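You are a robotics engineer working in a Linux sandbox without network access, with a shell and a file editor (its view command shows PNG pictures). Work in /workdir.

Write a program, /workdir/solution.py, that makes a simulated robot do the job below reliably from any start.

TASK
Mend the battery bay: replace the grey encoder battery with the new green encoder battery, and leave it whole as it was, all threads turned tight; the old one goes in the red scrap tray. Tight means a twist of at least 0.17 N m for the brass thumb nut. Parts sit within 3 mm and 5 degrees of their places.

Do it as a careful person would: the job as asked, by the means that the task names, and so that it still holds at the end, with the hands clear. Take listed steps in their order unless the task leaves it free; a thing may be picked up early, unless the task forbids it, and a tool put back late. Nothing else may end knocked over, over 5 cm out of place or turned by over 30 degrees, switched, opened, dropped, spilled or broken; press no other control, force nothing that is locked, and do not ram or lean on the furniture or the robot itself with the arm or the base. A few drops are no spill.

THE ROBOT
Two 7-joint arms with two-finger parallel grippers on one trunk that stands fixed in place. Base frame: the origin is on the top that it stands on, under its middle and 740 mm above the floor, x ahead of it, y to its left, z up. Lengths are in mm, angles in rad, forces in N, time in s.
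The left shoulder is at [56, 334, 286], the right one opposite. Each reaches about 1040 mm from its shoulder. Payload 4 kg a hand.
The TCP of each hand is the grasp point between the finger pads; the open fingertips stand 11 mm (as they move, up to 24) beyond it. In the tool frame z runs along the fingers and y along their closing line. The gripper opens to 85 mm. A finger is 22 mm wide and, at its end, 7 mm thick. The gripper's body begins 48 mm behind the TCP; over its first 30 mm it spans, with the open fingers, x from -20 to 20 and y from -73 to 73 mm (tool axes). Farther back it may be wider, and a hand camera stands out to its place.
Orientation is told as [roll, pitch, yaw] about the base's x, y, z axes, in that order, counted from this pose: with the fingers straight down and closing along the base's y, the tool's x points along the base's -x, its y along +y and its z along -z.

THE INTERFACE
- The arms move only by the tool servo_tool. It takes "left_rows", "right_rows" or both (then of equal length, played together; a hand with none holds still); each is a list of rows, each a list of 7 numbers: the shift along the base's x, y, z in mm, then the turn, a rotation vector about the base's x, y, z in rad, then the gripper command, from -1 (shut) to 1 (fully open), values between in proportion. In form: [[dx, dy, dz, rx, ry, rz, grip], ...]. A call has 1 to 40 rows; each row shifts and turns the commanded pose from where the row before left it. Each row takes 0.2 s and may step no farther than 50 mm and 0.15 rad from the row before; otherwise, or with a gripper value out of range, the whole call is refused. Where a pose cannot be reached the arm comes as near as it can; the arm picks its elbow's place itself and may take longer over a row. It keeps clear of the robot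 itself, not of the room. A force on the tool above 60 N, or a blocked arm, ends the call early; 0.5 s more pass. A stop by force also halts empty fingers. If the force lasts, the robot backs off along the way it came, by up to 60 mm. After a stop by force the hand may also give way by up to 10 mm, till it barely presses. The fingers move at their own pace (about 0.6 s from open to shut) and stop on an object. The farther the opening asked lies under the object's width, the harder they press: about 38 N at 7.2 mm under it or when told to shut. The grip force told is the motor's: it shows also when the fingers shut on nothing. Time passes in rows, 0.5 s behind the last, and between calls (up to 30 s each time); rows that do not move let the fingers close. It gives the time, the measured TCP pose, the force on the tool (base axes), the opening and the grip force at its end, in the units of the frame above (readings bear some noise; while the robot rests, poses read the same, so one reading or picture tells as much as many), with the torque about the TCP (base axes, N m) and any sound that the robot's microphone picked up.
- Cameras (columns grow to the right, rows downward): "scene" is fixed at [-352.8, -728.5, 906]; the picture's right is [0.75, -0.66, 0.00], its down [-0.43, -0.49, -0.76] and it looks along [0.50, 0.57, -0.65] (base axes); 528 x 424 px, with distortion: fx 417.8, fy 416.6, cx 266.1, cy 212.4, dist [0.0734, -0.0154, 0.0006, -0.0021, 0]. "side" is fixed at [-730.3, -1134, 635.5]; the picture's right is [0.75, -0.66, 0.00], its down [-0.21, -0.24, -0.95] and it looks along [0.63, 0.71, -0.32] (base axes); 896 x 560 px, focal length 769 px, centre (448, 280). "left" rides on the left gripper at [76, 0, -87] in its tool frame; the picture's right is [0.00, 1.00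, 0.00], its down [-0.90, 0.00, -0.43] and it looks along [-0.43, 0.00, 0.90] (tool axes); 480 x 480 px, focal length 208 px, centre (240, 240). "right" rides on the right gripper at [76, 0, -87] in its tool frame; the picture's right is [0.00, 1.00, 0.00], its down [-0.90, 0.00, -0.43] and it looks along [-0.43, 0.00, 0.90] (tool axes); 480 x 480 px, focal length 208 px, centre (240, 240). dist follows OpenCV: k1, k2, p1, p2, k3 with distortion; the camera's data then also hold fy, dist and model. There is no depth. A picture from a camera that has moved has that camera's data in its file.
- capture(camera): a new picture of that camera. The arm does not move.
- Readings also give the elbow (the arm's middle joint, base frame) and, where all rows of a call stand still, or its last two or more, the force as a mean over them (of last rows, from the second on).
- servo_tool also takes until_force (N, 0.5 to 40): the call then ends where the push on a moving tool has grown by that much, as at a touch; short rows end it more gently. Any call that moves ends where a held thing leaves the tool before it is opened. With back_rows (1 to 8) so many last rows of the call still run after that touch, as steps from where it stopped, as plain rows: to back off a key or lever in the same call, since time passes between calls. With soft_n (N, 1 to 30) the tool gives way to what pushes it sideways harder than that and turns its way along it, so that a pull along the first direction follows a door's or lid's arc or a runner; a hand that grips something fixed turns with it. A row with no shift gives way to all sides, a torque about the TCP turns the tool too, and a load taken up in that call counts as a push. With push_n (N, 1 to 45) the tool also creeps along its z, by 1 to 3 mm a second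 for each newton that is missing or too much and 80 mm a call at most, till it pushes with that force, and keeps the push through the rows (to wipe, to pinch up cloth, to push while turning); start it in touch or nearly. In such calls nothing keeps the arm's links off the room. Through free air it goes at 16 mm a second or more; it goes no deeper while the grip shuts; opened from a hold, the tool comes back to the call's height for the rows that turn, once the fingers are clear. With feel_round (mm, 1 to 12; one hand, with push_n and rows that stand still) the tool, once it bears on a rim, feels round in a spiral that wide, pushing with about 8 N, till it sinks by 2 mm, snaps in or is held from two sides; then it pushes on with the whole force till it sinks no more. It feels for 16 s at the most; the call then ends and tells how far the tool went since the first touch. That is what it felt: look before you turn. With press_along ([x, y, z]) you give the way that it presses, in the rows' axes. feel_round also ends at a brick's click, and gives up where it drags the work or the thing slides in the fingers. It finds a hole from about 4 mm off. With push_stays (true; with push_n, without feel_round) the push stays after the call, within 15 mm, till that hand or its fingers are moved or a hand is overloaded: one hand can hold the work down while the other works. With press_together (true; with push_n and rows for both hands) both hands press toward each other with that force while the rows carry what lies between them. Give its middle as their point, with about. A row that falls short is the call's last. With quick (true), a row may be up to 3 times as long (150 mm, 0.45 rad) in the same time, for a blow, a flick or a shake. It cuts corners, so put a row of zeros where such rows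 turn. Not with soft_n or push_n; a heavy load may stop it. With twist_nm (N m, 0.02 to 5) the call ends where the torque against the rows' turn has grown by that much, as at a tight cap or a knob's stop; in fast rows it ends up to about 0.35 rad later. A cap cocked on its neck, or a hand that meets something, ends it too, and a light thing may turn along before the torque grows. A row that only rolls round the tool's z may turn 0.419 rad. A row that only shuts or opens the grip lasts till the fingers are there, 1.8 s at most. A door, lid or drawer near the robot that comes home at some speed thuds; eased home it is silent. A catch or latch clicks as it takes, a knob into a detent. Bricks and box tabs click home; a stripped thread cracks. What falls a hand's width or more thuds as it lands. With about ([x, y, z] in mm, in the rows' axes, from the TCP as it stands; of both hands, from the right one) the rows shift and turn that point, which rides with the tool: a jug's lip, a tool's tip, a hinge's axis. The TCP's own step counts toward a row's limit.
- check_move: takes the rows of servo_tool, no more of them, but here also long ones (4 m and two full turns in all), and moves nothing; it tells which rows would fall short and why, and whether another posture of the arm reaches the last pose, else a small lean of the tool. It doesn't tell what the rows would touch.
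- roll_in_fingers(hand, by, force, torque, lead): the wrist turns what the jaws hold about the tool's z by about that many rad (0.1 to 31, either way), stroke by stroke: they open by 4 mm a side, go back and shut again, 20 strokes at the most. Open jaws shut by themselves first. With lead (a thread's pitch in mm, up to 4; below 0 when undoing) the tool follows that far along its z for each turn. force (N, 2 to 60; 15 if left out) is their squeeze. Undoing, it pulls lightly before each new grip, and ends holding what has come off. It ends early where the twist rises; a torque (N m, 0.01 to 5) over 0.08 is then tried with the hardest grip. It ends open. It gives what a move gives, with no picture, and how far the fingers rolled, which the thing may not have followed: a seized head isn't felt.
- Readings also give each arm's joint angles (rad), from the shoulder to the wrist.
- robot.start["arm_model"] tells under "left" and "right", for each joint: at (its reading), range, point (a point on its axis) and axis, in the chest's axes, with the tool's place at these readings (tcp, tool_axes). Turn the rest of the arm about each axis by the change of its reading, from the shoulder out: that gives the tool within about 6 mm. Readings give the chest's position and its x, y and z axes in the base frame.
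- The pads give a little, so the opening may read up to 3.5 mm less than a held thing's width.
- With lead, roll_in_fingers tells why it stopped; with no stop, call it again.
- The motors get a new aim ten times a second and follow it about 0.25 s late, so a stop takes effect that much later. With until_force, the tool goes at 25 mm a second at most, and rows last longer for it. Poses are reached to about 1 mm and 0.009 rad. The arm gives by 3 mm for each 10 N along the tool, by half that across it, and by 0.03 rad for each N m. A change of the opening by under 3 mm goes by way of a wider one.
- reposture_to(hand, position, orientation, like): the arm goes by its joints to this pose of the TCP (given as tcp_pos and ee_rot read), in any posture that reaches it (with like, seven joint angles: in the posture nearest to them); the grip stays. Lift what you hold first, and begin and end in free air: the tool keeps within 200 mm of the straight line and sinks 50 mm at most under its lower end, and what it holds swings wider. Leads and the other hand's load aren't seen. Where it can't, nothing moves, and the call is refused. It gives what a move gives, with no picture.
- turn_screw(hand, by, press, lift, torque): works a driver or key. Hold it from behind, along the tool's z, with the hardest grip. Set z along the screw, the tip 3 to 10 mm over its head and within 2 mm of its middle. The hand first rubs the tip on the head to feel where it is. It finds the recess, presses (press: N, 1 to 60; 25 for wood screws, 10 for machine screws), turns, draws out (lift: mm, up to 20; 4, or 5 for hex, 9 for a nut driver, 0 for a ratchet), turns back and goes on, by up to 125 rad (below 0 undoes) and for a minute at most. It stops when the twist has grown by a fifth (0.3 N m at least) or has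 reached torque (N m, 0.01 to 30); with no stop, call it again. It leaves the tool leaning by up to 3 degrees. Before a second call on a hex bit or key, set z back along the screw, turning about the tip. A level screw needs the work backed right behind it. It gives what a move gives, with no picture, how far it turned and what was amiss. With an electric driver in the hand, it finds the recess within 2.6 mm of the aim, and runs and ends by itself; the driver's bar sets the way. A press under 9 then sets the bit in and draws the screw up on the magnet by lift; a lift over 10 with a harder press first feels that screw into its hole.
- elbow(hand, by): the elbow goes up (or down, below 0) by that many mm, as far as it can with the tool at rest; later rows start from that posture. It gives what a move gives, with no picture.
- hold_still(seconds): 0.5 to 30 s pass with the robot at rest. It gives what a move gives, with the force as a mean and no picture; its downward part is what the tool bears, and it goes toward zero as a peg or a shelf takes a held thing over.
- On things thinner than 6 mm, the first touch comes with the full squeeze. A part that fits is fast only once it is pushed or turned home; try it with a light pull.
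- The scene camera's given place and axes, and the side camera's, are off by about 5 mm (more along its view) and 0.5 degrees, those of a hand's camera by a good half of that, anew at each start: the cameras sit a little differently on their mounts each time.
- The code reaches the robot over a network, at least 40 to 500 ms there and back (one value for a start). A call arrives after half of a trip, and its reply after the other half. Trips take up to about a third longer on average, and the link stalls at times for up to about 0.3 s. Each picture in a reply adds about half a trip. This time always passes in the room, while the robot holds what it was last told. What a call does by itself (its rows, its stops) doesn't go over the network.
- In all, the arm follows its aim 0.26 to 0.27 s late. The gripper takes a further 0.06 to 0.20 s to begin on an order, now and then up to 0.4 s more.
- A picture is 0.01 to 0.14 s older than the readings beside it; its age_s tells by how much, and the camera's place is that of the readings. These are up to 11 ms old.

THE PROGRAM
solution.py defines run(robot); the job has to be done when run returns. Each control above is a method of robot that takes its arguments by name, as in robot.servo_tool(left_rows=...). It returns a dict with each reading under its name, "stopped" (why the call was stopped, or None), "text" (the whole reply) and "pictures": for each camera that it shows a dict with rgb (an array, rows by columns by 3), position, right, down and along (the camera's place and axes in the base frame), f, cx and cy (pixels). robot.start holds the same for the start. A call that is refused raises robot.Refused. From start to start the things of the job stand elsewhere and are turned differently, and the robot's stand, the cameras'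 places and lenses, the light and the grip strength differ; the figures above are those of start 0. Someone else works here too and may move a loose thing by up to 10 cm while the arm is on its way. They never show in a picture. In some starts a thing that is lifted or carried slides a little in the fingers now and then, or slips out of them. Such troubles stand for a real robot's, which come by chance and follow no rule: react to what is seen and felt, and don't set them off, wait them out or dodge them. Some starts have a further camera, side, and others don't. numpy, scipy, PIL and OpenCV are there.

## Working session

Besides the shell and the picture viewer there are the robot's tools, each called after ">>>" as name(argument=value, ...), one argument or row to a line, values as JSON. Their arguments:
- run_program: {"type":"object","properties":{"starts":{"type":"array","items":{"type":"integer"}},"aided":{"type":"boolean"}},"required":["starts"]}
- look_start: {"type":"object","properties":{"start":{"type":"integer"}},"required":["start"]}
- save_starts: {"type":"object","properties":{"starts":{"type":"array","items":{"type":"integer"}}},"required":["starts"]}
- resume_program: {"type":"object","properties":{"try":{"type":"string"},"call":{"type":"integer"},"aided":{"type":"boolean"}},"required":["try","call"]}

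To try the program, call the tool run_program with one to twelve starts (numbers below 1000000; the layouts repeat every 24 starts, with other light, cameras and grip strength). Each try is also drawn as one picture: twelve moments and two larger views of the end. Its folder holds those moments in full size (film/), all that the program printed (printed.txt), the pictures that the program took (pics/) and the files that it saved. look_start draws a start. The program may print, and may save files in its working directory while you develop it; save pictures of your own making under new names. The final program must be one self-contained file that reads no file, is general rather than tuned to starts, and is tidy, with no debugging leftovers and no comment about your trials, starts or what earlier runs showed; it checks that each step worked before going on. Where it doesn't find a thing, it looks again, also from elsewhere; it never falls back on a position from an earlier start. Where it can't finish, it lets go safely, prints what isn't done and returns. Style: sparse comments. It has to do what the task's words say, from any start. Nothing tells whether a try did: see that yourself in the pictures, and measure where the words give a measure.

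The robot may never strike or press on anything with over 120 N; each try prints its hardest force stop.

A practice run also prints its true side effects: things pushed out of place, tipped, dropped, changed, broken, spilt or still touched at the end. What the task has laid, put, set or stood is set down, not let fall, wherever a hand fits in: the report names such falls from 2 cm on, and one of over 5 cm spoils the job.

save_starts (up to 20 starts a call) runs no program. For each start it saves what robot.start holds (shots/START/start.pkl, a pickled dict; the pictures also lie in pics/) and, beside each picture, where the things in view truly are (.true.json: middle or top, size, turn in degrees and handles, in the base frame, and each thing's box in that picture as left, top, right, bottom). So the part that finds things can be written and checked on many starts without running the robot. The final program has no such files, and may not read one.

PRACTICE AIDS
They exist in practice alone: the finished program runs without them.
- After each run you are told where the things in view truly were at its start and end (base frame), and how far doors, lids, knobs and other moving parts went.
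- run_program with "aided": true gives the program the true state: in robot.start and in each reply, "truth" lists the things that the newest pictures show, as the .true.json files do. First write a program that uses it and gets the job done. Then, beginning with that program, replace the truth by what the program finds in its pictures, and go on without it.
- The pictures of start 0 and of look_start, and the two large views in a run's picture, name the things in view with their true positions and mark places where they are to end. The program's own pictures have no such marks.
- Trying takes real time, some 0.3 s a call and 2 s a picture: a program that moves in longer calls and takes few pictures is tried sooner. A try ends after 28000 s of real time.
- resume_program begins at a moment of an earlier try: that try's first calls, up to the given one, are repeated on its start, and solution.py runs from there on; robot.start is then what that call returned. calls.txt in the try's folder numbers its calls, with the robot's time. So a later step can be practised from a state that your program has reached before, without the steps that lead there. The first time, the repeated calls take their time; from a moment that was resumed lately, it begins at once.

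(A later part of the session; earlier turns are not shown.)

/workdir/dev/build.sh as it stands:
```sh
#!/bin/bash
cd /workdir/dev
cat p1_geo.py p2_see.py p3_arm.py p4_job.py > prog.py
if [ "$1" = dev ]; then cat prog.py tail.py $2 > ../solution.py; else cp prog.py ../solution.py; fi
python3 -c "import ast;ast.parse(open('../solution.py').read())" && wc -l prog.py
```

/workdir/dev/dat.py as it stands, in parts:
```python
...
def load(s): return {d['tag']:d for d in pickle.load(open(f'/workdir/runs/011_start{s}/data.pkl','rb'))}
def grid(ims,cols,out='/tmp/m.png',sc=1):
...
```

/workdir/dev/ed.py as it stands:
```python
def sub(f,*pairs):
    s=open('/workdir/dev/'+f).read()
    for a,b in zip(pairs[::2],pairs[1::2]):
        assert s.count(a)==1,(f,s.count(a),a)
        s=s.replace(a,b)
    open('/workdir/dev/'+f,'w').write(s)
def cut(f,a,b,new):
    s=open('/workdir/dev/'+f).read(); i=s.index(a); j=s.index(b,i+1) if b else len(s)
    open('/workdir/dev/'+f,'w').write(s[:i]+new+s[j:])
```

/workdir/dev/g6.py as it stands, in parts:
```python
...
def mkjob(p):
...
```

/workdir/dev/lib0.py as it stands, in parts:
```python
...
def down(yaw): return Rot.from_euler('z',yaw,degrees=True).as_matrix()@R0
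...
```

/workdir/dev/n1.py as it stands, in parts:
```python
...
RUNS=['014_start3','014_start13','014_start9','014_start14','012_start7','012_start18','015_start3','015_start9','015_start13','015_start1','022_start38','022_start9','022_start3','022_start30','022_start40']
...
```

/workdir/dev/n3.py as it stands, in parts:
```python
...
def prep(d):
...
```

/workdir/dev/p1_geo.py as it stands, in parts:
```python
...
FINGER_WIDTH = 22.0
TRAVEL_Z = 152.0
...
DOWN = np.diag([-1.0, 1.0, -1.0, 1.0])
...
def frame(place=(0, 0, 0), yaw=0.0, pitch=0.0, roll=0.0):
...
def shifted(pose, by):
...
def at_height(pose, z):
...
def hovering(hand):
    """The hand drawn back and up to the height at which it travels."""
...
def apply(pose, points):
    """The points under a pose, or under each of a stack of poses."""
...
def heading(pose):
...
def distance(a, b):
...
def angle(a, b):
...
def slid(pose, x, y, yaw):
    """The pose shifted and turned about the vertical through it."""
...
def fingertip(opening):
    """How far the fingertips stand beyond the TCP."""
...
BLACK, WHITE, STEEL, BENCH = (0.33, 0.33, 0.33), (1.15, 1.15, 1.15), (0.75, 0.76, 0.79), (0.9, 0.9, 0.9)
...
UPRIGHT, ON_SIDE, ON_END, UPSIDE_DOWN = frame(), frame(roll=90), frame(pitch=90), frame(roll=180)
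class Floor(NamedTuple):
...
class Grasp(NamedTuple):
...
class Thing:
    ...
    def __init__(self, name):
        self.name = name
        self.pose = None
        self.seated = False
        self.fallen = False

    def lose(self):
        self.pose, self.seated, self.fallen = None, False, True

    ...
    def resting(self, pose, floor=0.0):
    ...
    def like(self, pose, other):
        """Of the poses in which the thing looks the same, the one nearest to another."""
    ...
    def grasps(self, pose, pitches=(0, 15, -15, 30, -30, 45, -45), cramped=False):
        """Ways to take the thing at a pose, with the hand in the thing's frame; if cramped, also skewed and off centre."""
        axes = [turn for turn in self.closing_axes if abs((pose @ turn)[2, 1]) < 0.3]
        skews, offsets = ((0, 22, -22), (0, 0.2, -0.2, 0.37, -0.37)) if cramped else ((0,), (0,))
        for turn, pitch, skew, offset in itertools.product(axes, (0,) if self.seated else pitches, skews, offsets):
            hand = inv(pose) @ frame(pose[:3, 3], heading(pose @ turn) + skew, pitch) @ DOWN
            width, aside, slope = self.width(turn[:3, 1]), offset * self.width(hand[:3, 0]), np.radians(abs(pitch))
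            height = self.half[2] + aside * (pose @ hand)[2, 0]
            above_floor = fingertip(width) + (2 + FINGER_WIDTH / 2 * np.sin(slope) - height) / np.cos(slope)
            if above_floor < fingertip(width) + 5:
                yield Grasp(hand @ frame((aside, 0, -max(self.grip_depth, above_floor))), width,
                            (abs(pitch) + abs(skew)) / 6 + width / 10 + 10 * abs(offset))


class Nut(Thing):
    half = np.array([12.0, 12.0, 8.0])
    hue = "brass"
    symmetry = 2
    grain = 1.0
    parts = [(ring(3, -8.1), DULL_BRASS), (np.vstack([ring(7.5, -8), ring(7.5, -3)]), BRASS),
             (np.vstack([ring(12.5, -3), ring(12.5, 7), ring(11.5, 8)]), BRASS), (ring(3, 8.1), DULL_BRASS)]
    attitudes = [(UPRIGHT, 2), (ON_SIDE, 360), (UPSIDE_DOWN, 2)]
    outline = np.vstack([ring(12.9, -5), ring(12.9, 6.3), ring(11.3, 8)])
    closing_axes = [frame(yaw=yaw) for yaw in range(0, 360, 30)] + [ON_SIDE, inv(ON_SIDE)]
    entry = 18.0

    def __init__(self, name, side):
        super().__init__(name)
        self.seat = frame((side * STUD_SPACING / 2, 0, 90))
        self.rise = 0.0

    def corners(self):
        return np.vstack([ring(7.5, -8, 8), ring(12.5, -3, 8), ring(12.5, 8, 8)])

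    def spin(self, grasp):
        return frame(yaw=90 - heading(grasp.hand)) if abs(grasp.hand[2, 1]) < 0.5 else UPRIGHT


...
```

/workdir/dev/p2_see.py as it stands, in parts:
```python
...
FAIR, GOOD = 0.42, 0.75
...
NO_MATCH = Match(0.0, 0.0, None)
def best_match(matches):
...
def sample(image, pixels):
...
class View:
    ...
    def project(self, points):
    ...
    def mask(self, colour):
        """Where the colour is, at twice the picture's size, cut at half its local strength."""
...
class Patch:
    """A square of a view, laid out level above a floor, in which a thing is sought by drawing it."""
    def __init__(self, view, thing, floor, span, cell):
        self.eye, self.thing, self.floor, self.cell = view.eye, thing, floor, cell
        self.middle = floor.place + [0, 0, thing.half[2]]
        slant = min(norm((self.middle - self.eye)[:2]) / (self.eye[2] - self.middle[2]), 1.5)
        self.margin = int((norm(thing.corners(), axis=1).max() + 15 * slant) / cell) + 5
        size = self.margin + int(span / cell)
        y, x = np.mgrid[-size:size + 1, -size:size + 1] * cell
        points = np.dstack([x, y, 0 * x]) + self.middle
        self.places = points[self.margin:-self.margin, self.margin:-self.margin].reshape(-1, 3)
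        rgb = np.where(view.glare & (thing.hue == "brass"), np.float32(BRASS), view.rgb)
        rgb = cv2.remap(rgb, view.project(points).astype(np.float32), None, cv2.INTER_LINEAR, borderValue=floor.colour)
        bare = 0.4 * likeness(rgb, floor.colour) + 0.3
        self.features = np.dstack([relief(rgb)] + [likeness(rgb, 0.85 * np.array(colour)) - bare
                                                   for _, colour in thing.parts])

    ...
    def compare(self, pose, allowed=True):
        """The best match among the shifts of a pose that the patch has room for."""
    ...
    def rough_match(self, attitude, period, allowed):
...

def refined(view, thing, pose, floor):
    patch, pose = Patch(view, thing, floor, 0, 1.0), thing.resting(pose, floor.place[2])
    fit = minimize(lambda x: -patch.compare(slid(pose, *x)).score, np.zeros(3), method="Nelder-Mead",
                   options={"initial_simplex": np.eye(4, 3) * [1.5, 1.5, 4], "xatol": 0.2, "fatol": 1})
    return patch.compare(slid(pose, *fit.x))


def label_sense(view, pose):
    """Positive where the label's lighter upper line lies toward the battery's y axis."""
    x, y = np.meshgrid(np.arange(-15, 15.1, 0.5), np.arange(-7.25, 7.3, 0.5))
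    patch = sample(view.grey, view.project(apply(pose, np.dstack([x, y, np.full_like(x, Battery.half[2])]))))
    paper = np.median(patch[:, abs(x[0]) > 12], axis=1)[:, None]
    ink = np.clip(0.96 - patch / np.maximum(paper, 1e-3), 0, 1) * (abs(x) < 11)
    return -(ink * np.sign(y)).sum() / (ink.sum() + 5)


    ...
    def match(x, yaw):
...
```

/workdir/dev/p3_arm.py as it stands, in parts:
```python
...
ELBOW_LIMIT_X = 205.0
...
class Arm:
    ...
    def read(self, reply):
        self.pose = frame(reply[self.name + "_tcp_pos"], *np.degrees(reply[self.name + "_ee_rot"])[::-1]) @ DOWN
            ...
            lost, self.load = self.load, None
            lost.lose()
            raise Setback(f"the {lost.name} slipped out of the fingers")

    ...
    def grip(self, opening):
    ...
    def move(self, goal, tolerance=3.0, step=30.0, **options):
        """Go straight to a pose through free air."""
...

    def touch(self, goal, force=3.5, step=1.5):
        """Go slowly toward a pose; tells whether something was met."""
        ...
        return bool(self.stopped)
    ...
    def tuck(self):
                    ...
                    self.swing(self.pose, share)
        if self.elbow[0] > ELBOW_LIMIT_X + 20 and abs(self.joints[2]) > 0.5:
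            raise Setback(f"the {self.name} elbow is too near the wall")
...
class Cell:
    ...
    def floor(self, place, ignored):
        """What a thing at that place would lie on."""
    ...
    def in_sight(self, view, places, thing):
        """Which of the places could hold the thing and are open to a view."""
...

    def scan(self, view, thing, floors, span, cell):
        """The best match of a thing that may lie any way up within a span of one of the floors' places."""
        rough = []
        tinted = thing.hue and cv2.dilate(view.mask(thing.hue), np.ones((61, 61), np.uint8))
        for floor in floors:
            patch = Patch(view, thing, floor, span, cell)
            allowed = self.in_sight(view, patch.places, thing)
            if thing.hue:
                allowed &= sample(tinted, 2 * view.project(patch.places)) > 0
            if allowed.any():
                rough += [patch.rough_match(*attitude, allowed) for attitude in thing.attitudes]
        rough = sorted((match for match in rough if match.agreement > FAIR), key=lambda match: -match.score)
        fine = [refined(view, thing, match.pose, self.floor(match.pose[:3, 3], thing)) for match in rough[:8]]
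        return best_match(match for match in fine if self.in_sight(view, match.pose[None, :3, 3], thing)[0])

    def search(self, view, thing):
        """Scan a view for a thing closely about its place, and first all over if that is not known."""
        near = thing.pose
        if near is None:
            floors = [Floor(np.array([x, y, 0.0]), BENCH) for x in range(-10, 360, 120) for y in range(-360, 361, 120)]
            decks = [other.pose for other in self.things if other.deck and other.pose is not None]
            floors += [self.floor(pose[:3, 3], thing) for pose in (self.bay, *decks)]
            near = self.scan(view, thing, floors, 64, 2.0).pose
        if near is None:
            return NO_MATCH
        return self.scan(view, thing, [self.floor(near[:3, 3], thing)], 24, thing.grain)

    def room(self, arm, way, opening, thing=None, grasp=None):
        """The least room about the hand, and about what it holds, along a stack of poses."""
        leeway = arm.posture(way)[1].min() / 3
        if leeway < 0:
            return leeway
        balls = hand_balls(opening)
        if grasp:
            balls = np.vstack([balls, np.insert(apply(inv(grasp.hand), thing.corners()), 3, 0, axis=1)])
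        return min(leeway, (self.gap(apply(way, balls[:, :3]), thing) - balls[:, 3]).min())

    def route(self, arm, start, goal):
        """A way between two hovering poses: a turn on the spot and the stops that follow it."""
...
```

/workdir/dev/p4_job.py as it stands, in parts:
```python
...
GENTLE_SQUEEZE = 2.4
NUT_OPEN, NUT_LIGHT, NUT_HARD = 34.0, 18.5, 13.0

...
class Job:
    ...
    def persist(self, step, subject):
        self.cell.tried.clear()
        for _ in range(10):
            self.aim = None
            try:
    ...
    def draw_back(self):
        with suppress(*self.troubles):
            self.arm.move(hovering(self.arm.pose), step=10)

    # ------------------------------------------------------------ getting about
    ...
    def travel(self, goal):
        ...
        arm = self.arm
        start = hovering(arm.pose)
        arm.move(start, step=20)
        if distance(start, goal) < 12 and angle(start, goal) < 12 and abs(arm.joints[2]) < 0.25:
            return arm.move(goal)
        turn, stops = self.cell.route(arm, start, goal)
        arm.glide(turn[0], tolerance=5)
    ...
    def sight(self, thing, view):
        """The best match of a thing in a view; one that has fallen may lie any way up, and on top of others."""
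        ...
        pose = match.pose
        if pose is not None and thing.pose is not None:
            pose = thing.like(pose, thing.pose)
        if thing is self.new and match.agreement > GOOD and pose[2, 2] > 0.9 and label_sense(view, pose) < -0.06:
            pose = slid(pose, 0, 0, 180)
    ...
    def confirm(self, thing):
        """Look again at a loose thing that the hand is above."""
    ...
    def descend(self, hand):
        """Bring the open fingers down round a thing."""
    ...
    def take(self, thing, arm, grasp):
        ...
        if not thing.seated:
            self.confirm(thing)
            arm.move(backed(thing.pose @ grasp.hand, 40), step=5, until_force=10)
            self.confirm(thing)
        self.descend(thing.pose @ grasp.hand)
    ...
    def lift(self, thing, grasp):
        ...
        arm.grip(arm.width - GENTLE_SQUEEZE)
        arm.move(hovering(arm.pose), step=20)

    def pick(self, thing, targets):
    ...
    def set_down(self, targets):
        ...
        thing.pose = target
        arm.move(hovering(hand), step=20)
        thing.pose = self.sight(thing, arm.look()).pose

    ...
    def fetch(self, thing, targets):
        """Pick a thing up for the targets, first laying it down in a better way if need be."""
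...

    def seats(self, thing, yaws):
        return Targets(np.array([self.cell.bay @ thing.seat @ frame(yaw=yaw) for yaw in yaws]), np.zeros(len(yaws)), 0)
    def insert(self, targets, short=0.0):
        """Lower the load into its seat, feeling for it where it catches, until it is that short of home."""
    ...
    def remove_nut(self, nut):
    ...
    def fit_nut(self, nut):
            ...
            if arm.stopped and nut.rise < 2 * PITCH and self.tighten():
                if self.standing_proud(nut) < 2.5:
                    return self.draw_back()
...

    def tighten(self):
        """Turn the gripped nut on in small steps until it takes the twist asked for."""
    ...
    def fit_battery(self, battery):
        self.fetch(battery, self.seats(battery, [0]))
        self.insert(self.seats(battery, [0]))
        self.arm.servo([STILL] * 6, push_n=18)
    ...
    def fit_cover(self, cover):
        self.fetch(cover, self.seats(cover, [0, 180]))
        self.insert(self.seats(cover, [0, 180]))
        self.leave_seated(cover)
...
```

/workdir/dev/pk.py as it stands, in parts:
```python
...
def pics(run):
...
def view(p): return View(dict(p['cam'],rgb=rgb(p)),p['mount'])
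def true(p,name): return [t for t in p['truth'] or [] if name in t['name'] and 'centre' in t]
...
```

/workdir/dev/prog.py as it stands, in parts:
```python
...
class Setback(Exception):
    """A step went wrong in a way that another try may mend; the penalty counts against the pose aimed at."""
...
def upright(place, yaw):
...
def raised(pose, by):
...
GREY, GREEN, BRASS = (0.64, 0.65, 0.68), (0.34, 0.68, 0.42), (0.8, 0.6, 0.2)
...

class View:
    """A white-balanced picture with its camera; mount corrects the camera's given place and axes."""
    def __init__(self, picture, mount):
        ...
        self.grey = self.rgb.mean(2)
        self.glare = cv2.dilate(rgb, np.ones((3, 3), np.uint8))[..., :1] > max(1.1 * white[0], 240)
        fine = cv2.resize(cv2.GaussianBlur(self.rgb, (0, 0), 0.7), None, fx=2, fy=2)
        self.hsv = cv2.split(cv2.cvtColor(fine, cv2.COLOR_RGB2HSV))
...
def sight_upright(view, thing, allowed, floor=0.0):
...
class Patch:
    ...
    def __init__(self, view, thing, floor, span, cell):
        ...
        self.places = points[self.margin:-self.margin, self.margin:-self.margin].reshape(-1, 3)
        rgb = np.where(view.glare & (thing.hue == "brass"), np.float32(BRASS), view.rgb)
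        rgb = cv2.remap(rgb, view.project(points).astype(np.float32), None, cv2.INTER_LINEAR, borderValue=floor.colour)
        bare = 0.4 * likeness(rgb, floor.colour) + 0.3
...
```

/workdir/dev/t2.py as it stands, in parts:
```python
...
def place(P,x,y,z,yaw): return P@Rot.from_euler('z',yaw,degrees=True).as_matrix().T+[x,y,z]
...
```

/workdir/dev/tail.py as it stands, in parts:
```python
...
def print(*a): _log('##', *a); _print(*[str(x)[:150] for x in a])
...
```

```bash
cd /workdir/dev; export OMP_NUM_THREADS=1; python3 - <<'E'
from ed import *
sub('p3_arm.py','''    def touch(self, goal, force=3.5, step=1.5):''','''    def rise(self, step=20.0):
        """Draw back to the travelling height, or go straight up where the arm cannot draw back."""
        for goal in (hovering(self.pose), at_height(self.pose, TRAVEL_Z)):
            with suppress(OutOfReach):
                return self.move(goal, step=step)

    def touch(self, goal, force=3.5, step=1.5):''',
'''            lost.lose()
''','''            lost.pose = self.pose @ inv(self.grasp.hand)
            lost.lose()
''','self.elbow[0] > ELBOW_LIMIT_X + 20 and','self.elbow[0] > ELBOW_LIMIT_X and')
sub('p4_job.py','''            self.arm.move(hovering(self.arm.pose), step=10)
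''','''            self.arm.rise(step=10)
''','''        start = hovering(arm.pose)
        arm.move(start, step=20)
        if distance(start, goal) < 12 and angle(start, goal) < 12 and abs(arm.joints[2]) < 0.25:
            return arm.move(goal)
        turn, stops = self.cell.route(arm, start, goal)''','''        arm.rise()
        if distance(arm.pose, goal) < 12 and angle(arm.pose, goal) < 12 and abs(arm.joints[2]) < 0.25:
            return arm.move(goal)
        turn, stops = self.cell.route(arm, arm.pose, goal)''',
'''        arm.move(hovering(arm.pose), step=20)
''','''        arm.rise()
''','''        arm.move(hovering(hand), step=20)
''','''        arm.rise()
''','''        if pose is not None and thing.pose is not None:
            pose = thing.like(pose, thing.pose)
''','''        if pose is not None:
            pose = thing.like(pose, thing.last_pose)
''','''    def seats(self, thing, yaws):''','''    def seats(self, thing, yaws=(0,)):''',
'''        self.fetch(battery, self.seats(battery, [0]))
        self.insert(self.seats(battery, [0]))''','''        self.fetch(battery, self.seats(battery))
        self.insert(self.seats(battery))''','''        self.fetch(cover, self.seats(cover, [0, 180]))
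        self.insert(self.seats(cover, [0, 180]))''','''        self.fetch(cover, self.seats(cover))
        self.insert(self.seats(cover))''','for _ in range(10):\n            self.aim = None','for _ in range(16):\n            self.aim = None')
sub('p1_geo.py','''        self.pose = None
        self.seated = False
        self.fallen = False
''','''        self.last_pose = UPRIGHT
        self.located = False
        self.seated = False
        self.fallen = False

    @property
    def pose(self):
        return self.last_pose if self.located else None

    @pose.setter
    def pose(self, pose):
        self.located = pose is not None
        if self.located:
            self.last_pose = pose
''')
cut('p1_geo.py','''        """Ways to take the thing at a pose, with''','''class Nut(Thing)''','''        """Ways to take the thing at a pose, with the hand in its frame; if cramped, also skewed and off centre."""
        axes = [turn for turn in self.closing_axes if abs((pose @ turn)[2, 1]) < 0.3]
        skews, offsets = ((0, 22, -22), (0, 0.2, -0.2, 0.37, -0.37)) if cramped else ((0,), (0,))
        for turn, pitch, skew, offset in itertools.product(axes, (0,) if self.seated else pitches, skews, offsets):
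            hand = inv(pose) @ frame(pose[:3, 3], heading(pose @ turn) + skew, pitch) @ DOWN
            width = self.width(turn[:3, 1])
            hand = hand @ frame((offset * self.width(hand[:3, 0]), 0, -self.grip_depth))
            corners = apply(hand, [(side * FINGER_WIDTH / 2, 0, fingertip(width)) for side in (-1, 1)])
            sunk = max(2 - self.half[2] - (corners @ pose[2, :3]).min(), 0)
            away = pose[2, :3] if abs(pose[2, 2]) > 0.9 else hand[:3, 2] / (pose @ hand)[2, 2]
            if sunk < 6.5:
                yield Grasp(shifted(hand, sunk * away), width,
                            (abs(pitch) + abs(skew)) / 6 + width / 10 + 10 * abs(offset))


''')
E
cat /tmp/n3a.txt
```

```text
[[181  13   1   0]
 [  0  88   0   0]
 [  2   0  34   0]] 0.73s
0 err [ 0.8  1.6 17.8] agree [0.43 0.84 0.96]
1 err [1.6 2.7 4.5] agree [0.66 0.74 1.01]
2 err [1.6 3.1 3.6] agree [1.02 1.06 1.12]
('start3', (148, -151)) [149, 149, 154, 153, 149, 148, 147, 146, 149, 149, 148, 150, 147, 148, 148, 149]
('start3', (142, -155)) [120, 121, 121]
('start3', (143, -153)) [151, 150, 148, 147]
('start3', (135, -157)) [118, 119, 118]
('start3', (135, -156)) [151, 153]
('start3', (136, -156)) [147, 146, 150, 151]
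('start3', (137, -156)) [148, 151]
('start3', (138, -157)) [149, 151, 146, 147]
('start13', (116, -115)) [-148, -145, -149, -154, -150]
('start14', (51, -218)) [155, 159, 160, 158, 160, 158, 158, 154, 161, 162]
('start14', (211, -328)) [-34, -40, -33, -31, -32, -34]
('start38', (136, -331)) [-138, -138, -135, -136, -147, -124, -137, -128, -120]
('start3', (65, -145)) [-150, 29, 28, 28]
('start30', (146, -206)) [-75, -85, -86]
('start30', (85, -143)) [-148, -142, -153, -150, -151, -146, -148, -148, -140, -147, -151, -150, -150]
```

```bash
cd /workdir/dev; export OMP_NUM_THREADS=1; cp /tmp/m.png /tmp/m0.png; python3 - <<'E'
from ed import *
sub('p2_see.py','''        bare = 0.4 *''','''        rgb /= np.float32(np.clip(np.percentile(rgb.mean(2), 65) / np.mean(floor.colour), 0.4, 1))
        bare = 0.4 *''')
E
./build.sh dev; time timeout 550 python3 n3.py
```

```text
1507 prog.py
[[180  13   2   0]
 [  0  88   0   0]
 [  2   0  34   0]] 0.77s
0 err [ 0.8  1.6 17.8] agree [0.43 0.84 0.96]
1 err [1.6 2.7 4.4] agree [0.67 0.82 1.02]
2 err [1.6 3.  3.6] agree [1.02 1.06 1.15]
('start3', (148, -151)) [149, 149, 154, 153, 149, 148, 147, 146, 149, 149, 148, 150, 147, 148, 148, 149]
('start3', (142, -155)) [120, 121, 121]
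('start3', (143, -153)) [151, 151, 148, 147]
('start3', (135, -157)) [118, 119, 118]
('start3', (135, -156)) [151, 152]
('start3', (136, -156)) [147, 146, 150, 151]
('start3', (137, -156)) [148, 152]
('start3', (138, -157)) [149, 151, 146, 147]
('start13', (116, -115)) [-148, -147, -148, -151, -150]
('start14', (51, -218)) [155, 159, 160, 158, 160, 158, 158, 154, 161, 162]
('start14', (211, -328)) [-34, -37, -32, -30, -32, -32]
('start38', (136, -331)) [-138, -137, -135, -138, -148, -125, -138, -129, -120]
('start3', (65, -145)) [-150, 29, 28, 28]
('start30', (146, -206)) [-75, -85, -86]
('start30', (85, -143)) [-148, -142, -153, -150, -151, -145, -148, -148, -140, -147, -151, -150, -150]
real	4m4.677s
user	4m2.258s
sys	0m0.586s
```

View /tmp/m.png

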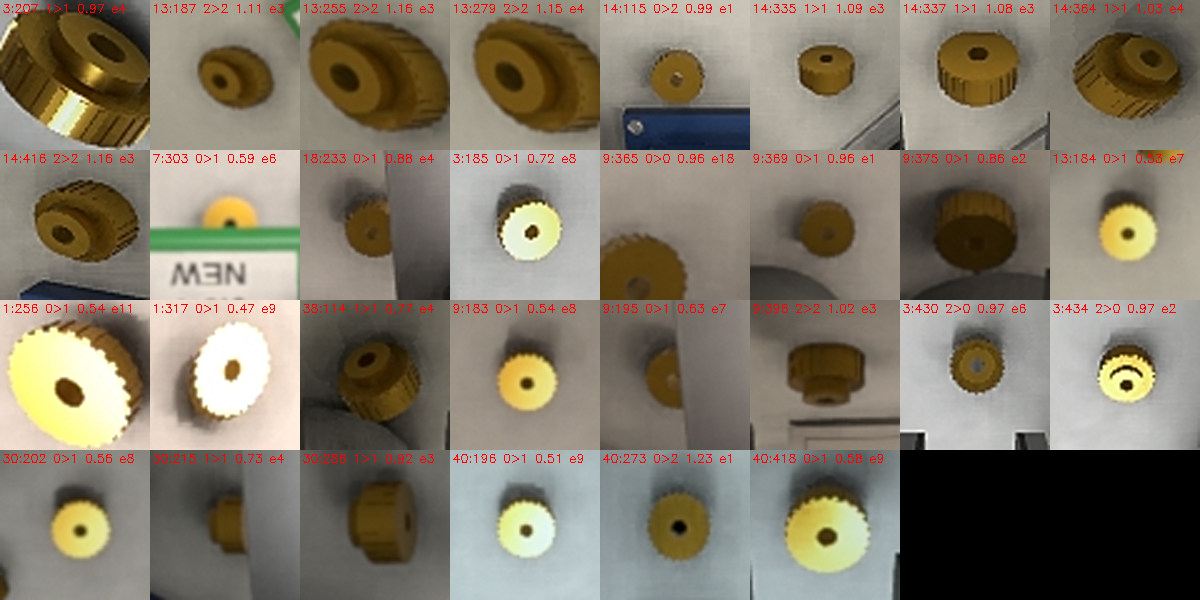

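```bash
cd /workdir/dev; export OMP_NUM_THREADS=1; python3 - <<'E'
from ed import *
cut('p2_see.py','def refined(view','def label_sense','''def refined(views, thing, pose, floor):
    """The pose nearby that suits all the views best, with its agreement in the first of them."""
    patches, pose = [Patch(view, thing, floor, 0, 1.0) for view in views], thing.resting(pose, floor.place[2])
    fit = minimize(lambda x: -sum(patch.compare(slid(pose, *x)).score for patch in patches), np.zeros(3),
                   method="Nelder-Mead",
                   options={"initial_simplex": np.eye(4, 3) * [1.5, 1.5, 4], "xatol": 0.2, "fatol": 1})
    return patches[0].compare(slid(pose, *fit.x))._replace(score=-fit.fun)


''')
cut('p3_arm.py','    def scan(self','    def room(self','''    def scan(self, view, thing, floors, span, cell):
        """Likely poses of a thing that may lie any way up within a span of one of the floors' places."""
        rough = []
        tinted = thing.hue and cv2.dilate(view.mask(thing.hue), np.ones((61, 61), np.uint8))
        for floor in floors:
            patch = Patch(view, thing, floor, span, cell)
            allowed = self.in_sight(view, patch.places, thing)
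            if thing.hue:
                allowed &= sample(tinted, 2 * view.project(patch.places)) > 0
            if allowed.any():
                rough += [patch.rough_match(*attitude, allowed) for attitude in thing.attitudes]
        return [match.pose for match in sorted(rough, key=lambda match: -match.score) if match.agreement > FAIR][:8]

    def weigh(self, views, thing, poses):
        """The best match near one of the poses that shows in the first view; the others have their say too."""
        matches = []
        for pose in poses:
            earlier = [view for view in views[1:] if self.in_sight(view, pose[None, :3, 3], thing)[0]]
            matches.append(refined([views[0], *earlier[:2]], thing, pose, self.floor(pose[:3, 3], thing)))
        return best_match(match for match in matches
                          if match.agreement > FAIR and self.in_sight(views[0], match.pose[None, :3, 3], thing)[0])

    def search(self, view, thing):
        """Scan a view for a thing closely about its place, and first all over if that is not known."""
        near = thing.pose
        if near is None:
            floors = [Floor(np.array([x, y, 0.0]), BENCH) for x in range(-10, 360, 120) for y in range(-360, 361, 120)]
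            decks = [other.pose for other in self.things if other.deck and other.pose is not None]
            floors += [self.floor(pose[:3, 3], thing) for pose in (self.bay, *decks)]
            near = self.weigh([view], thing, self.scan(view, thing, floors, 64, 2.0)).pose
        if near is None:
            return NO_MATCH
        thing.views.insert(0, view)
        poses = self.scan(view, thing, [self.floor(near[:3, 3], thing)], 24, thing.grain)
        return self.weigh(thing.views, thing, poses + [near] * bool(abs(near[2, :3]).max() > 0.999))

''')
sub('p1_geo.py','''        self.fallen = False

    @property''','''        self.fallen = False
        self.views = []

    @property''','''        self.pose, self.seated, self.fallen = None, False, True''','''        self.pose, self.seated, self.fallen, self.views = None, False, True, []''')
sub('p4_job.py','''            self.confirm(thing)
        self.descend(''','''            self.confirm(thing)
        thing.views.clear()
        self.descend(''')
E
./build.sh dev; cat > n7.py <<'E'
from n1 import *
seq=collections.defaultdict(list)
for run in RUNS+['017_start4','019_start4','019_start18','018_start4']:
    if not os.path.exists(f'/workdir/runs/{run}/pics.pkl'): continue
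    for p in pics(run):
        if p['bay'] is None or p['leaflet'] is None or p['load'] or not any(w in p['where'] for w in ('nut','step')): continue
        T=[t for t in true(p,'thumb') if t['tilt'] is not None and 0<t['centre'][2]<40 and abs(t['tilt']-90*round(t['tilt']/90))<10]
        if not T: continue
        t=min(T,key=lambda t:norm(np.array(t['centre'])-p['pose'][:3,3])); c=np.array(t['centre'],float)
        if norm(c-p['pose'][:3,3])<260: seq[(run,tuple(c.round().astype(int).tolist()),round(t['tilt']/90))].append((p,c))
for k,L in list(seq.items())[int(sys.argv[1])::2]:
    views=[]; pose=None; out=[]
    for p,c in L[:6 if k[2] else 3]:
        J=mkjob(p); v=view(p); n=min([n for n in J.nuts if not n.seated] or J.nuts,key=lambda n:15 if n.pose is None else norm(n.pose[:3,3]-c)); n.seated=False
        if not J.cell.in_sight(v,c[None],n)[0]: continue
        n.fallen=True; n.views=views; n.pose=frame(c+[3,-3,0],roll=30) if pose is None else pose
        m=J.sight(n,v); pose=m.pose
        if pose is None: out.append('NONE'); continue
        b=int(round(1-pose[2,2])); out.append((f'BAD{b}' if b!=k[2] else '')+f"e{norm((pose[:3,3]-c)[:2]):.0f}"+(f"/{np.degrees(np.arctan2(pose[1,2],pose[0,2])):.0f}" if b==1 else ''))
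    if k[2] or any('BAD' in o or 'NONE' in o for o in out): print(k,*out,flush=True)
E
(timeout 560 python3 n7.py 0 > /tmp/a.txt 2>&1 &  timeout 560 python3 n7.py 1 > /tmp/b.txt 2>&1; wait); cat /tmp/a.txt /tmp/b.txt
```

```text
1520 prog.py
('014_start3', (148, -151, 12), 1) e1/150 e1/150 e1/150 e1/150 e1/151 e1/149
('014_start3', (142, -155, 12), 1) e0/120 e1/120 e1/122
('014_start3', (135, -157, 12), 1) e1/118 e1/119 e2/118
('014_start3', (136, -156, 12), 1) e1/150 e1/150
('014_start3', (138, -157, 12), 1) e1/150 e2/151 e1/150 e2/150 e1/150 e2/151
('014_start13', (116, -115, 12), 1) e0/-148 e1/-147 e1/-147 e1/-148 e1/-150 e1/-155
('014_start9', (32, -330, 12), 1)
('014_start14', (51, -218, 12), 1) e2/159 e1/159 e1/159 e1/160 e0/157
('014_start14', (211, -328, 12), 1) e1/-34 e2/-36 e2/-34 e2/-34
('022_start9', (133, -162, 8), 2) e3 e2 e2
('022_start3', (134, -247, 9), 2) BAD0e6
('022_start3', (122, -231, 8), 2) e1 e1 e1
('022_start30', (85, -143, 12), 1) e2/-148 e1/-147 e1/-150
('022_start40', (132, -206, 8), 0) BAD1e9/-26 BAD1e11/118 BAD1e8/20
('019_start18', (69, -107, 12), 1) e1/-147 e1/-148 e1/-149 e1/-148 e0/-149
('014_start3', (143, -153, 12), 1) e1/151 e1/150 e1/150 e1/150
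('014_start3', (135, -156, 12), 1) e1/151 e1/152
('014_start3', (137, -156, 12), 1) e1/148 e2/151 e1/151 e2/152 e1/149 e2/152
('014_start13', (244, -200, 8), 2) e2 e2 e2 e1
('014_start9', (207, -66, 12), 1)
('014_start14', (142, -109, 8), 0) BAD2e1 e0 e0
('014_start14', (173, -216, 8), 2) e1 e1 e1 e1 e2
('014_start14', (148, -119, 8), 2) e1 e1 e1 e1 e2
('015_start9', (36, -127, 8), 0) e1 BAD2e1
('015_start9', (-32, -74, 8), 0) BAD1e1/-62 e2 e1
('015_start13', (36, -129, 8), 0) BAD1e7/30
('022_start38', (136, -331, 12), 1) e2/-139 e1/-136 BAD0e4 e2/-138 e2/-141 BAD0e4
('022_start9', (133, -209, 8), 0) BAD1e8/21 e1 e0
('022_start9', (138, -163, 8), 2) e1 e1 e1
('022_start3', (130, -247, 8), 2) BAD0e2 e0 e1 e1
('022_start3', (65, -145, 12), 1) e3/-151 e0/28 e0/28 e1/29
('022_start30', (146, -206, 12), 1) e1/-75 e1/-84 e2/-83
('022_start30', (117, -192, 8), 0) BAD1e8/-20 e3 e1
('022_start40', (133, -161, 8), 0) e0 BAD2e1 e1
('019_start4', (166, -156, 12), 1) e1/-180 e1/-177 e1/-180 e1/-180
('019_start18', (150, -123, 12), 1) e1/-150 e1/-150
('018_start4', (166, -158, 12), 1) e3/178 e3/180 e3/178 e1/179
('018_start4', (146, -204, 12), 1) e1/180 e1/-179 e1/180 e2/-178 e2/179 e1/-179
```

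```bash
cd /workdir/dev; export OMP_NUM_THREADS=1; cat > n8.py <<'E'
from n1 import *
import prog
ims=[]
for run,k,c in (('022_start40',418,(132,-206,8)),('022_start9',183,(133,-209,8)),('022_start38',165,(136,-331,12)),('022_start38',124,(136,-331,12)),('022_start3',434,(130,-247,8))):
    p=pic(run,k); c=np.array(c,float); J=mkjob(p); v=view(p); n=min([n for n in J.nuts if not n.seated] or J.nuts,key=lambda n:15 if n.pose is None else norm(n.pose[:3,3]-c))
    fl=J.cell.floor(c,n); n.pose=frame(c)
    print(run,k,'outline',round(sight_upright(v,n,lambda q:norm(q-c)<30).agreement,2),rgb(p)[tuple(v.project(c+[5,0,8]).astype(int)[::-1])],np.median(rgb(p)[...,0]))
    for pose in J.cell.scan(v,n,[fl],24,1.0)+[frame(c)]:
        m=refined([v],n,pose,fl); print('  ',m.pose[:3,3].round(),m.pose[2,2].round(),round(m.score,1),round(m.agreement,2))
    q=np.clip(v.project(c),30,450).astype(int); im=np.where(v.glare,np.float32(BRASS),v.rgb)[q[1]-30:q[1]+30,q[0]-30:q[0]+30]
    ims.append(cv2.resize(np.uint8(np.clip(im*200,0,255)),(200,200)))
grid(ims,5)
E
python3 n8.py
```

```text
022_start40 418 outline 0.88 [209 210 109] 107.0
   [ 134. -206.    8.] 1.0 6.5 0.58
   [ 141. -206.   12.] 0.0 6.6 0.58
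   [ 133. -206.    8.] -1.0 6.0 0.53
   [ 134. -206.    8.] 1.0 6.4 0.58
022_start9 183 outline 0.89 [238 205  95] 85.0
   [ 141. -209.   12.] 0.0 6.0 0.54
   [ 136. -209.    8.] 1.0 4.8 0.45
   [ 135. -209.    8.] -1.0 4.7 0.44
   [ 136. -209.    8.] 1.0 4.8 0.45
022_start38 165 outline 0.86 [53 33  3] 111.0
   [ 135. -331.    8.] 1.0 9.3 0.82
   [ 137. -330.   12.] 0.0 9.3 0.78
   [ 131. -334.    8.] -1.0 8.8 0.75
   [ 135. -331.    8.] 1.0 9.3 0.82
022_start38 124 outline 0.85 [51 32  3] 98.0
   [ 137. -330.   12.] 0.0 9.8 0.81
   [ 135. -332.    8.] 1.0 9.5 0.83
   [ 132. -334.    8.] -1.0 9.2 0.78
   [ 135. -332.    8.] 1.0 9.5 0.83
022_start3 434 outline 0.97 [250 255 170] 114.0
   [ 133. -247.    8.] 1.0 13.2 1.15
   [ 131. -247.    8.] -1.0 12.4 1.05
   [ 138. -247.   12.] 0.0 10.1 0.84
   [ 133. -247.    8.] 1.0 13.2 1.15
```

View /tmp/m.png

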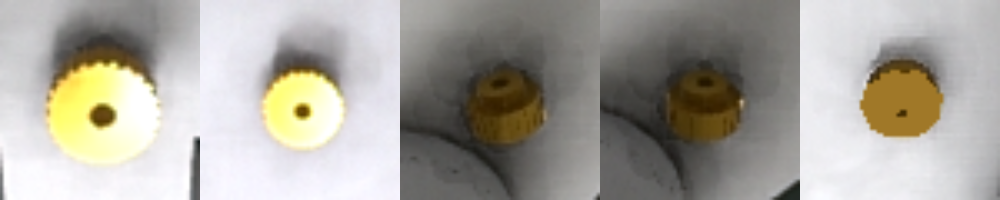

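```bash
cd /workdir/dev; export OMP_NUM_THREADS=1; python3 - <<'E'
from ed import *
sub('p2_see.py','''        self.glare = cv2.dilate(rgb, np.ones((3, 3), np.uint8))[..., :1] > max(1.1 * white[0], 240)
''','''        self.matt = matted(self.rgb, rgb[..., :1] > np.clip(240, 1.1 * white[0], 1.5 * white[0]))
''','''class View:''','''def matted(rgb, glare):
    """A picture with the glare and the shade on brass toned down."""
    red, green, blue = np.split(rgb + 0.01, 3, axis=2)
    brassy = np.clip(4 * (np.minimum(red, green) - blue) / np.maximum(red, green) - 0.4 + 2 * glare, 0, 1)
    return rgb + brassy * (np.float32(BRASS) * 0.85 * (red / 0.68) ** GAMMA - rgb)


GAMMA = 0.5


class View:''','''        rgb = np.where(view.glare & (thing.hue == "brass"), np.float32(BRASS), view.rgb)
''','''        rgb = view.matt if thing.hue == "brass" else view.rgb
''')
E
./build.sh dev; cat > n9.py <<'E'
from n3 import *
import prog
if not os.path.exists('/tmp/nut2.pkl'):
    D=pickle.load(open('/tmp/nut.pkl','rb')); O=[]
    for i,d in enumerate(D):
        p,t,c,_=d; a=round(t['tilt']/90)
        if p['load'] or (a==0 and ('nut' not in p['where'] or norm(p['pose'][:2,3]-c[:2])>90)): continue
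        J,v,n=prep(d); fl=J.cell.floor(c,n); P=Patch(v,n,fl,14,1.0)
        O.append((p,a,c,fl,[P.rough_match(*x,True).pose for x in n.attitudes]))
    pickle.dump(O,open('/tmp/nut2.pkl','wb'))
O=pickle.load(open('/tmp/nut2.pkl','rb')); n=Nut('n',1)
for arg in sys.argv[1:]:
    exec(arg,prog.__dict__); R=[]
    for p,a,c,fl,poses in O:
        v=view(p); M=[refined([v],n,q,fl) for q in poses]
        R.append((a,M[a].score-max(m.score for m in M if m is not M[a]),M[a].agreement,norm((M[a].pose[:3,3]-c)[:2])))
    R=np.array(R); print(arg)
    for a in range(3):
        r=R[R[:,0]==a]; print('  ',a,len(r),'bad',(r[:,1]<0).sum(),'margin',np.percentile(r[:,1],[0,10,50]).round(1),'agree',np.percentile(r[:,2],[0,10,50]).round(2),'err',np.percentile(r[:,3],[50,100]).round(1),flush=True)
E
timeout 250 python3 n9.py; (timeout 300 python3 n9.py GAMMA=0.5 GAMMA=0.3 > /tmp/a.txt 2>&1 &  timeout 300 python3 n9.py GAMMA=0.7 GAMMA=0.15 > /tmp/b.txt 2>&1; wait); cat /tmp/a.txt /tmp/b.txt
```

```text
1530 prog.py
GAMMA=0.5
   0 78 bad 2 margin [-2.7  0.4  0.8] agree [0.46 0.97 1.11] err [ 1.  17.6]
   1 80 bad 8 margin [-1.3  0.   2.2] agree [0.53 0.75 1.01] err [1.5 5. ]
   2 31 bad 9 margin [-0.7 -0.2  0.4] agree [0.99 1.04 1.1 ] err [1.5 5.4]
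GAMMA=0.3
   0 78 bad 1 margin [-2.4  0.4  0.7] agree [0.49 0.93 1.1 ] err [ 1.  17.7]
   1 80 bad 14 margin [-1.4 -0.3  1.9] agree [0.48 0.66 0.98] err [1.5 5.8]
   2 31 bad 10 margin [-0.6 -0.2  0.1] agree [0.94 0.99 1.05] err [1.4 5.6]
GAMMA=0.7
   0 78 bad 3 margin [-3.   0.4  0.8] agree [0.41 0.91 1.1 ] err [ 1.  17.7]
   1 80 bad 8 margin [-1.4  0.3  2.5] agree [0.55 0.81 1.04] err [1.6 4.6]
   2 31 bad 9 margin [-0.8 -0.2  0.6] agree [0.99 1.07 1.13] err [1.6 5. ]
GAMMA=0.15
   0 78 bad 2 margin [-2.1  0.3  0.7] agree [0.51 0.9  1.08] err [ 1.  17.6]
   1 80 bad 17 margin [-1.4 -0.8  1.4] agree [0.44 0.58 0.95] err [1.5 8.6]
   2 31 bad 20 margin [-0.5 -0.2 -0.1] agree [0.88 0.94 1.  ] err [1.5 5.7]
```

```bash
cd /workdir/dev; export OMP_NUM_THREADS=1; A='matted=lambda rgb,g: np.where(cv2.dilate(np.uint8(g),np.ones((3,3),np.uint8))[...,None]>0,np.float32(BRASS),rgb)'
B='matted=lambda rgb,g: np.where(g,np.float32(BRASS),rgb)'
C='matted=lambda rgb,g: np.where(g|((rgb[...,:1]>0.8)&(rgb[...,1:2]-rgb[...,2:]>0.25)),np.float32(BRASS)*(rgb[...,:1]/1.0)**0.3,rgb)'
D='matted=lambda rgb,g: np.where(g|((rgb[...,:1]>0.8)&(rgb[...,1:2]-rgb[...,2:]>0.25)),np.float32(BRASS),rgb)'
(timeout 300 python3 n9.py "$A" "$B" > /tmp/a.txt 2>&1 &  timeout 300 python3 n9.py "$C" "$D" > /tmp/b.txt 2>&1; wait); cat /tmp/a.txt /tmp/b.txt | cut -c1-100
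```

```text
matted=lambda rgb,g: np.where(cv2.dilate(np.uint8(g),np.ones((3,3),np.uint8))[...,None]>0,np.float32
   0 78 bad 3 margin [-1.4  0.1  0.7] agree [0.6  0.92 1.06] err [ 1.  17.8]
   1 80 bad 3 margin [-1.3  0.9  2.6] agree [0.55 0.83 1.01] err [1.6 4.2]
   2 31 bad 2 margin [-0.9  0.   0.7] agree [0.91 1.06 1.15] err [1.6 5.1]
matted=lambda rgb,g: np.where(g,np.float32(BRASS),rgb)
   0 78 bad 6 margin [-2.5  0.   0.4] agree [0.42 0.87 1.06] err [ 1.2 17.8]
   1 80 bad 4 margin [-1.3  0.9  2.7] agree [0.55 0.83 1.01] err [1.6 4.3]
   2 31 bad 1 margin [-0.9  0.   0.9] agree [0.91 1.06 1.15] err [1.6 5.1]
matted=lambda rgb,g: np.where(g|((rgb[...,:1]>0.8)&(rgb[...,1:2]-rgb[...,2:]>0.25)),np.float32(BRASS
   0 78 bad 3 margin [-2.1  0.2  0.7] agree [0.51 0.99 1.1 ] err [ 0.9 17.8]
   1 80 bad 4 margin [-1.3  0.9  2.5] agree [0.54 0.83 1.03] err [1.6 4.2]
   2 31 bad 1 margin [-0.9  0.   0.7] agree [0.91 1.06 1.15] err [1.6 5.1]
matted=lambda rgb,g: np.where(g|((rgb[...,:1]>0.8)&(rgb[...,1:2]-rgb[...,2:]>0.25)),np.float32(BRASS
   0 78 bad 3 margin [-1.7  0.2  0.7] agree [0.55 0.99 1.1 ] err [ 0.9 17.8]
   1 80 bad 4 margin [-1.3  0.9  2.5] agree [0.55 0.83 1.02] err [1.6 4.2]
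   2 31 bad 2 margin [-0.9  0.   0.7] agree [0.91 1.06 1.15] err [1.7 5.1]
```

```bash
cd /workdir/dev; export OMP_NUM_THREADS=1; python3 - <<'E'
from ed import *
cut('p2_see.py','def matted(','class View:','''def matted(rgb, glare):
    """A picture with the glare on brass toned down."""
    red, green, blue = np.split(rgb, 3, axis=2)
    return np.where(glare | ((red > 0.8) & (green > blue + 0.25)), np.float32(BRASS) * red ** 0.3, rgb)


''')
cut('p4_job.py','''                if self.standing_proud(nut) < 2.5:''','''    def tighten(self)''','''                if abs(self.standing_proud(nut)) < 2.5:
                    return self.draw_back()
                break
        nut.fallen = True
        self.remove_nut(nut)
        raise Setback(f"the {nut.name} did not run down as it should")

    def standing_proud(self, nut):
        """Feel how far the rim of a nut is above where it belongs."""
        arm = self.arm
        top = upright(nut.pose[:3, 3] + [0, 0, nut.half[2] + fingertip(NUT_RIM)], heading(arm.pose))
        arm.move(raised(top, 10), tolerance=1, step=10)
        arm.grip(NUT_RIM)
        arm.touch(raised(top, -4), force=3, step=1)
        proud = arm.pose[2, 3] - top[2, 3]
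        arm.move(raised(top, 10), step=10)
        return proud

''')
sub('p4_job.py','NUT_OPEN, NUT_LIGHT, NUT_HARD = 34.0, 18.5, 13.0','NUT_OPEN, NUT_LIGHT, NUT_HARD, NUT_RIM = 34.0, 18.5, 13.0, 17.0')
E
./build.sh dev; (timeout 560 python3 n7.py 0 > /tmp/a.txt 2>&1 &  timeout 560 python3 n7.py 1 > /tmp/b.txt 2>&1; wait); cat /tmp/a.txt /tmp/b.txt | grep 'BAD\|NONE\|Error'; grep -h proud ../runs/02[02]*/log.txt | grep '^ ' | awk '{print $2}' | sort -n | tr '\n' ' '
```

```text
1527 prog.py
('022_start3', (134, -247, 9), 2) BAD0e6
('022_start40', (132, -206, 8), 0) e1 BAD1e10/-101 e1
('014_start14', (142, -109, 8), 0) BAD2e1 e0 e0
('015_start9', (-32, -74, 8), 0) BAD1e1/-62 e2 e1
('022_start38', (136, -331, 12), 1) e2/-139 e1/-136 BAD0e4 e2/-138 e2/-140 e1/-145
-0.14 -0.04 -0.04 -0.04 -0.04 -0.04 -0.04 -0.04 -0.04 0.06 0.06 0.06 0.06 0.06 0.06 0.06 0.16 0.16 0.16 0.16 0.16 0.16 0.16 0.16 0.16 0.16 0.26 0.26 0.36 
```

```bash
cd /workdir/dev; export OMP_NUM_THREADS=1; grep PIC ../runs/022_start40/log.txt | grep 'nut' | grep '132,-206,8' | cut -c1-80; sed -i "s/np.where(v.glare,np.float32(BRASS),v.rgb)/v.matt/; s/('022_start9',183,(133,-209,8))/('022_start40',416,(132,-206,8))/" n8.py; python3 n8.py
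```

```text
196 remove_nut/take_off/lay_aside/relay/set_down/look PIC cov[115,0,87]y-90.0t0 
324 fit_nut/start_nut/fetch/pick/take/confirm/look PIC cov[116,1,87]y-90.0t0 gre
326 fit_nut/start_nut/fetch/pick/take/confirm/look PIC cov[116,1,87]y-90.0t0 gre
416 fit_nut/start_nut/fetch/pick/take/confirm/look PIC cov[116,1,87]y-90.0t0 gre
418 fit_nut/start_nut/fetch/pick/take/confirm/look PIC cov[116,1,87]y-90.0t0 gre
022_start40 418 outline 0.88 [209 210 109] 107.0
   [ 133. -206.    8.] 1.0 13.1 1.17
   [ 132. -206.    8.] -1.0 11.6 1.02
   [ 139. -205.   12.] 0.0 8.5 0.72
   [ 133. -206.    8.] 1.0 13.1 1.17
022_start40 416 outline 0.65 [236 254 227] 103.0
   [ 142. -202.   12.] 0.0 6.9 0.67
   [ 135. -206.    8.] 1.0 5.3 0.5
   [ 134. -206.    8.] -1.0 5.2 0.48
   [ 135. -206.    8.] 1.0 5.3 0.5
022_start38 165 outline 0.86 [53 33  3] 111.0
   [ 135. -331.    8.] 1.0 9.3 0.82
   [ 137. -330.   12.] 0.0 9.3 0.78
   [ 131. -334.    8.] -1.0 8.8 0.75
   [ 135. -331.    8.] 1.0 9.3 0.82
022_start38 124 outline 0.85 [51 32  3] 98.0
   [ 137. -330.   12.] 0.0 9.8 0.81
   [ 135. -332.    8.] 1.0 9.5 0.83
   [ 132. -334.    8.] -1.0 9.2 0.78
   [ 135. -332.    8.] 1.0 9.5 0.83
022_start3 434 outline 0.97 [250 255 170] 114.0
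   [ 131. -247.    8.] -1.0 15.8 1.33
   [ 133. -247.    8.] 1.0 14.2 1.24
   [ 139. -247.   12.] 0.0 10.6 0.88
   [ 133. -247.    8.] 1.0 14.2 1.24
```

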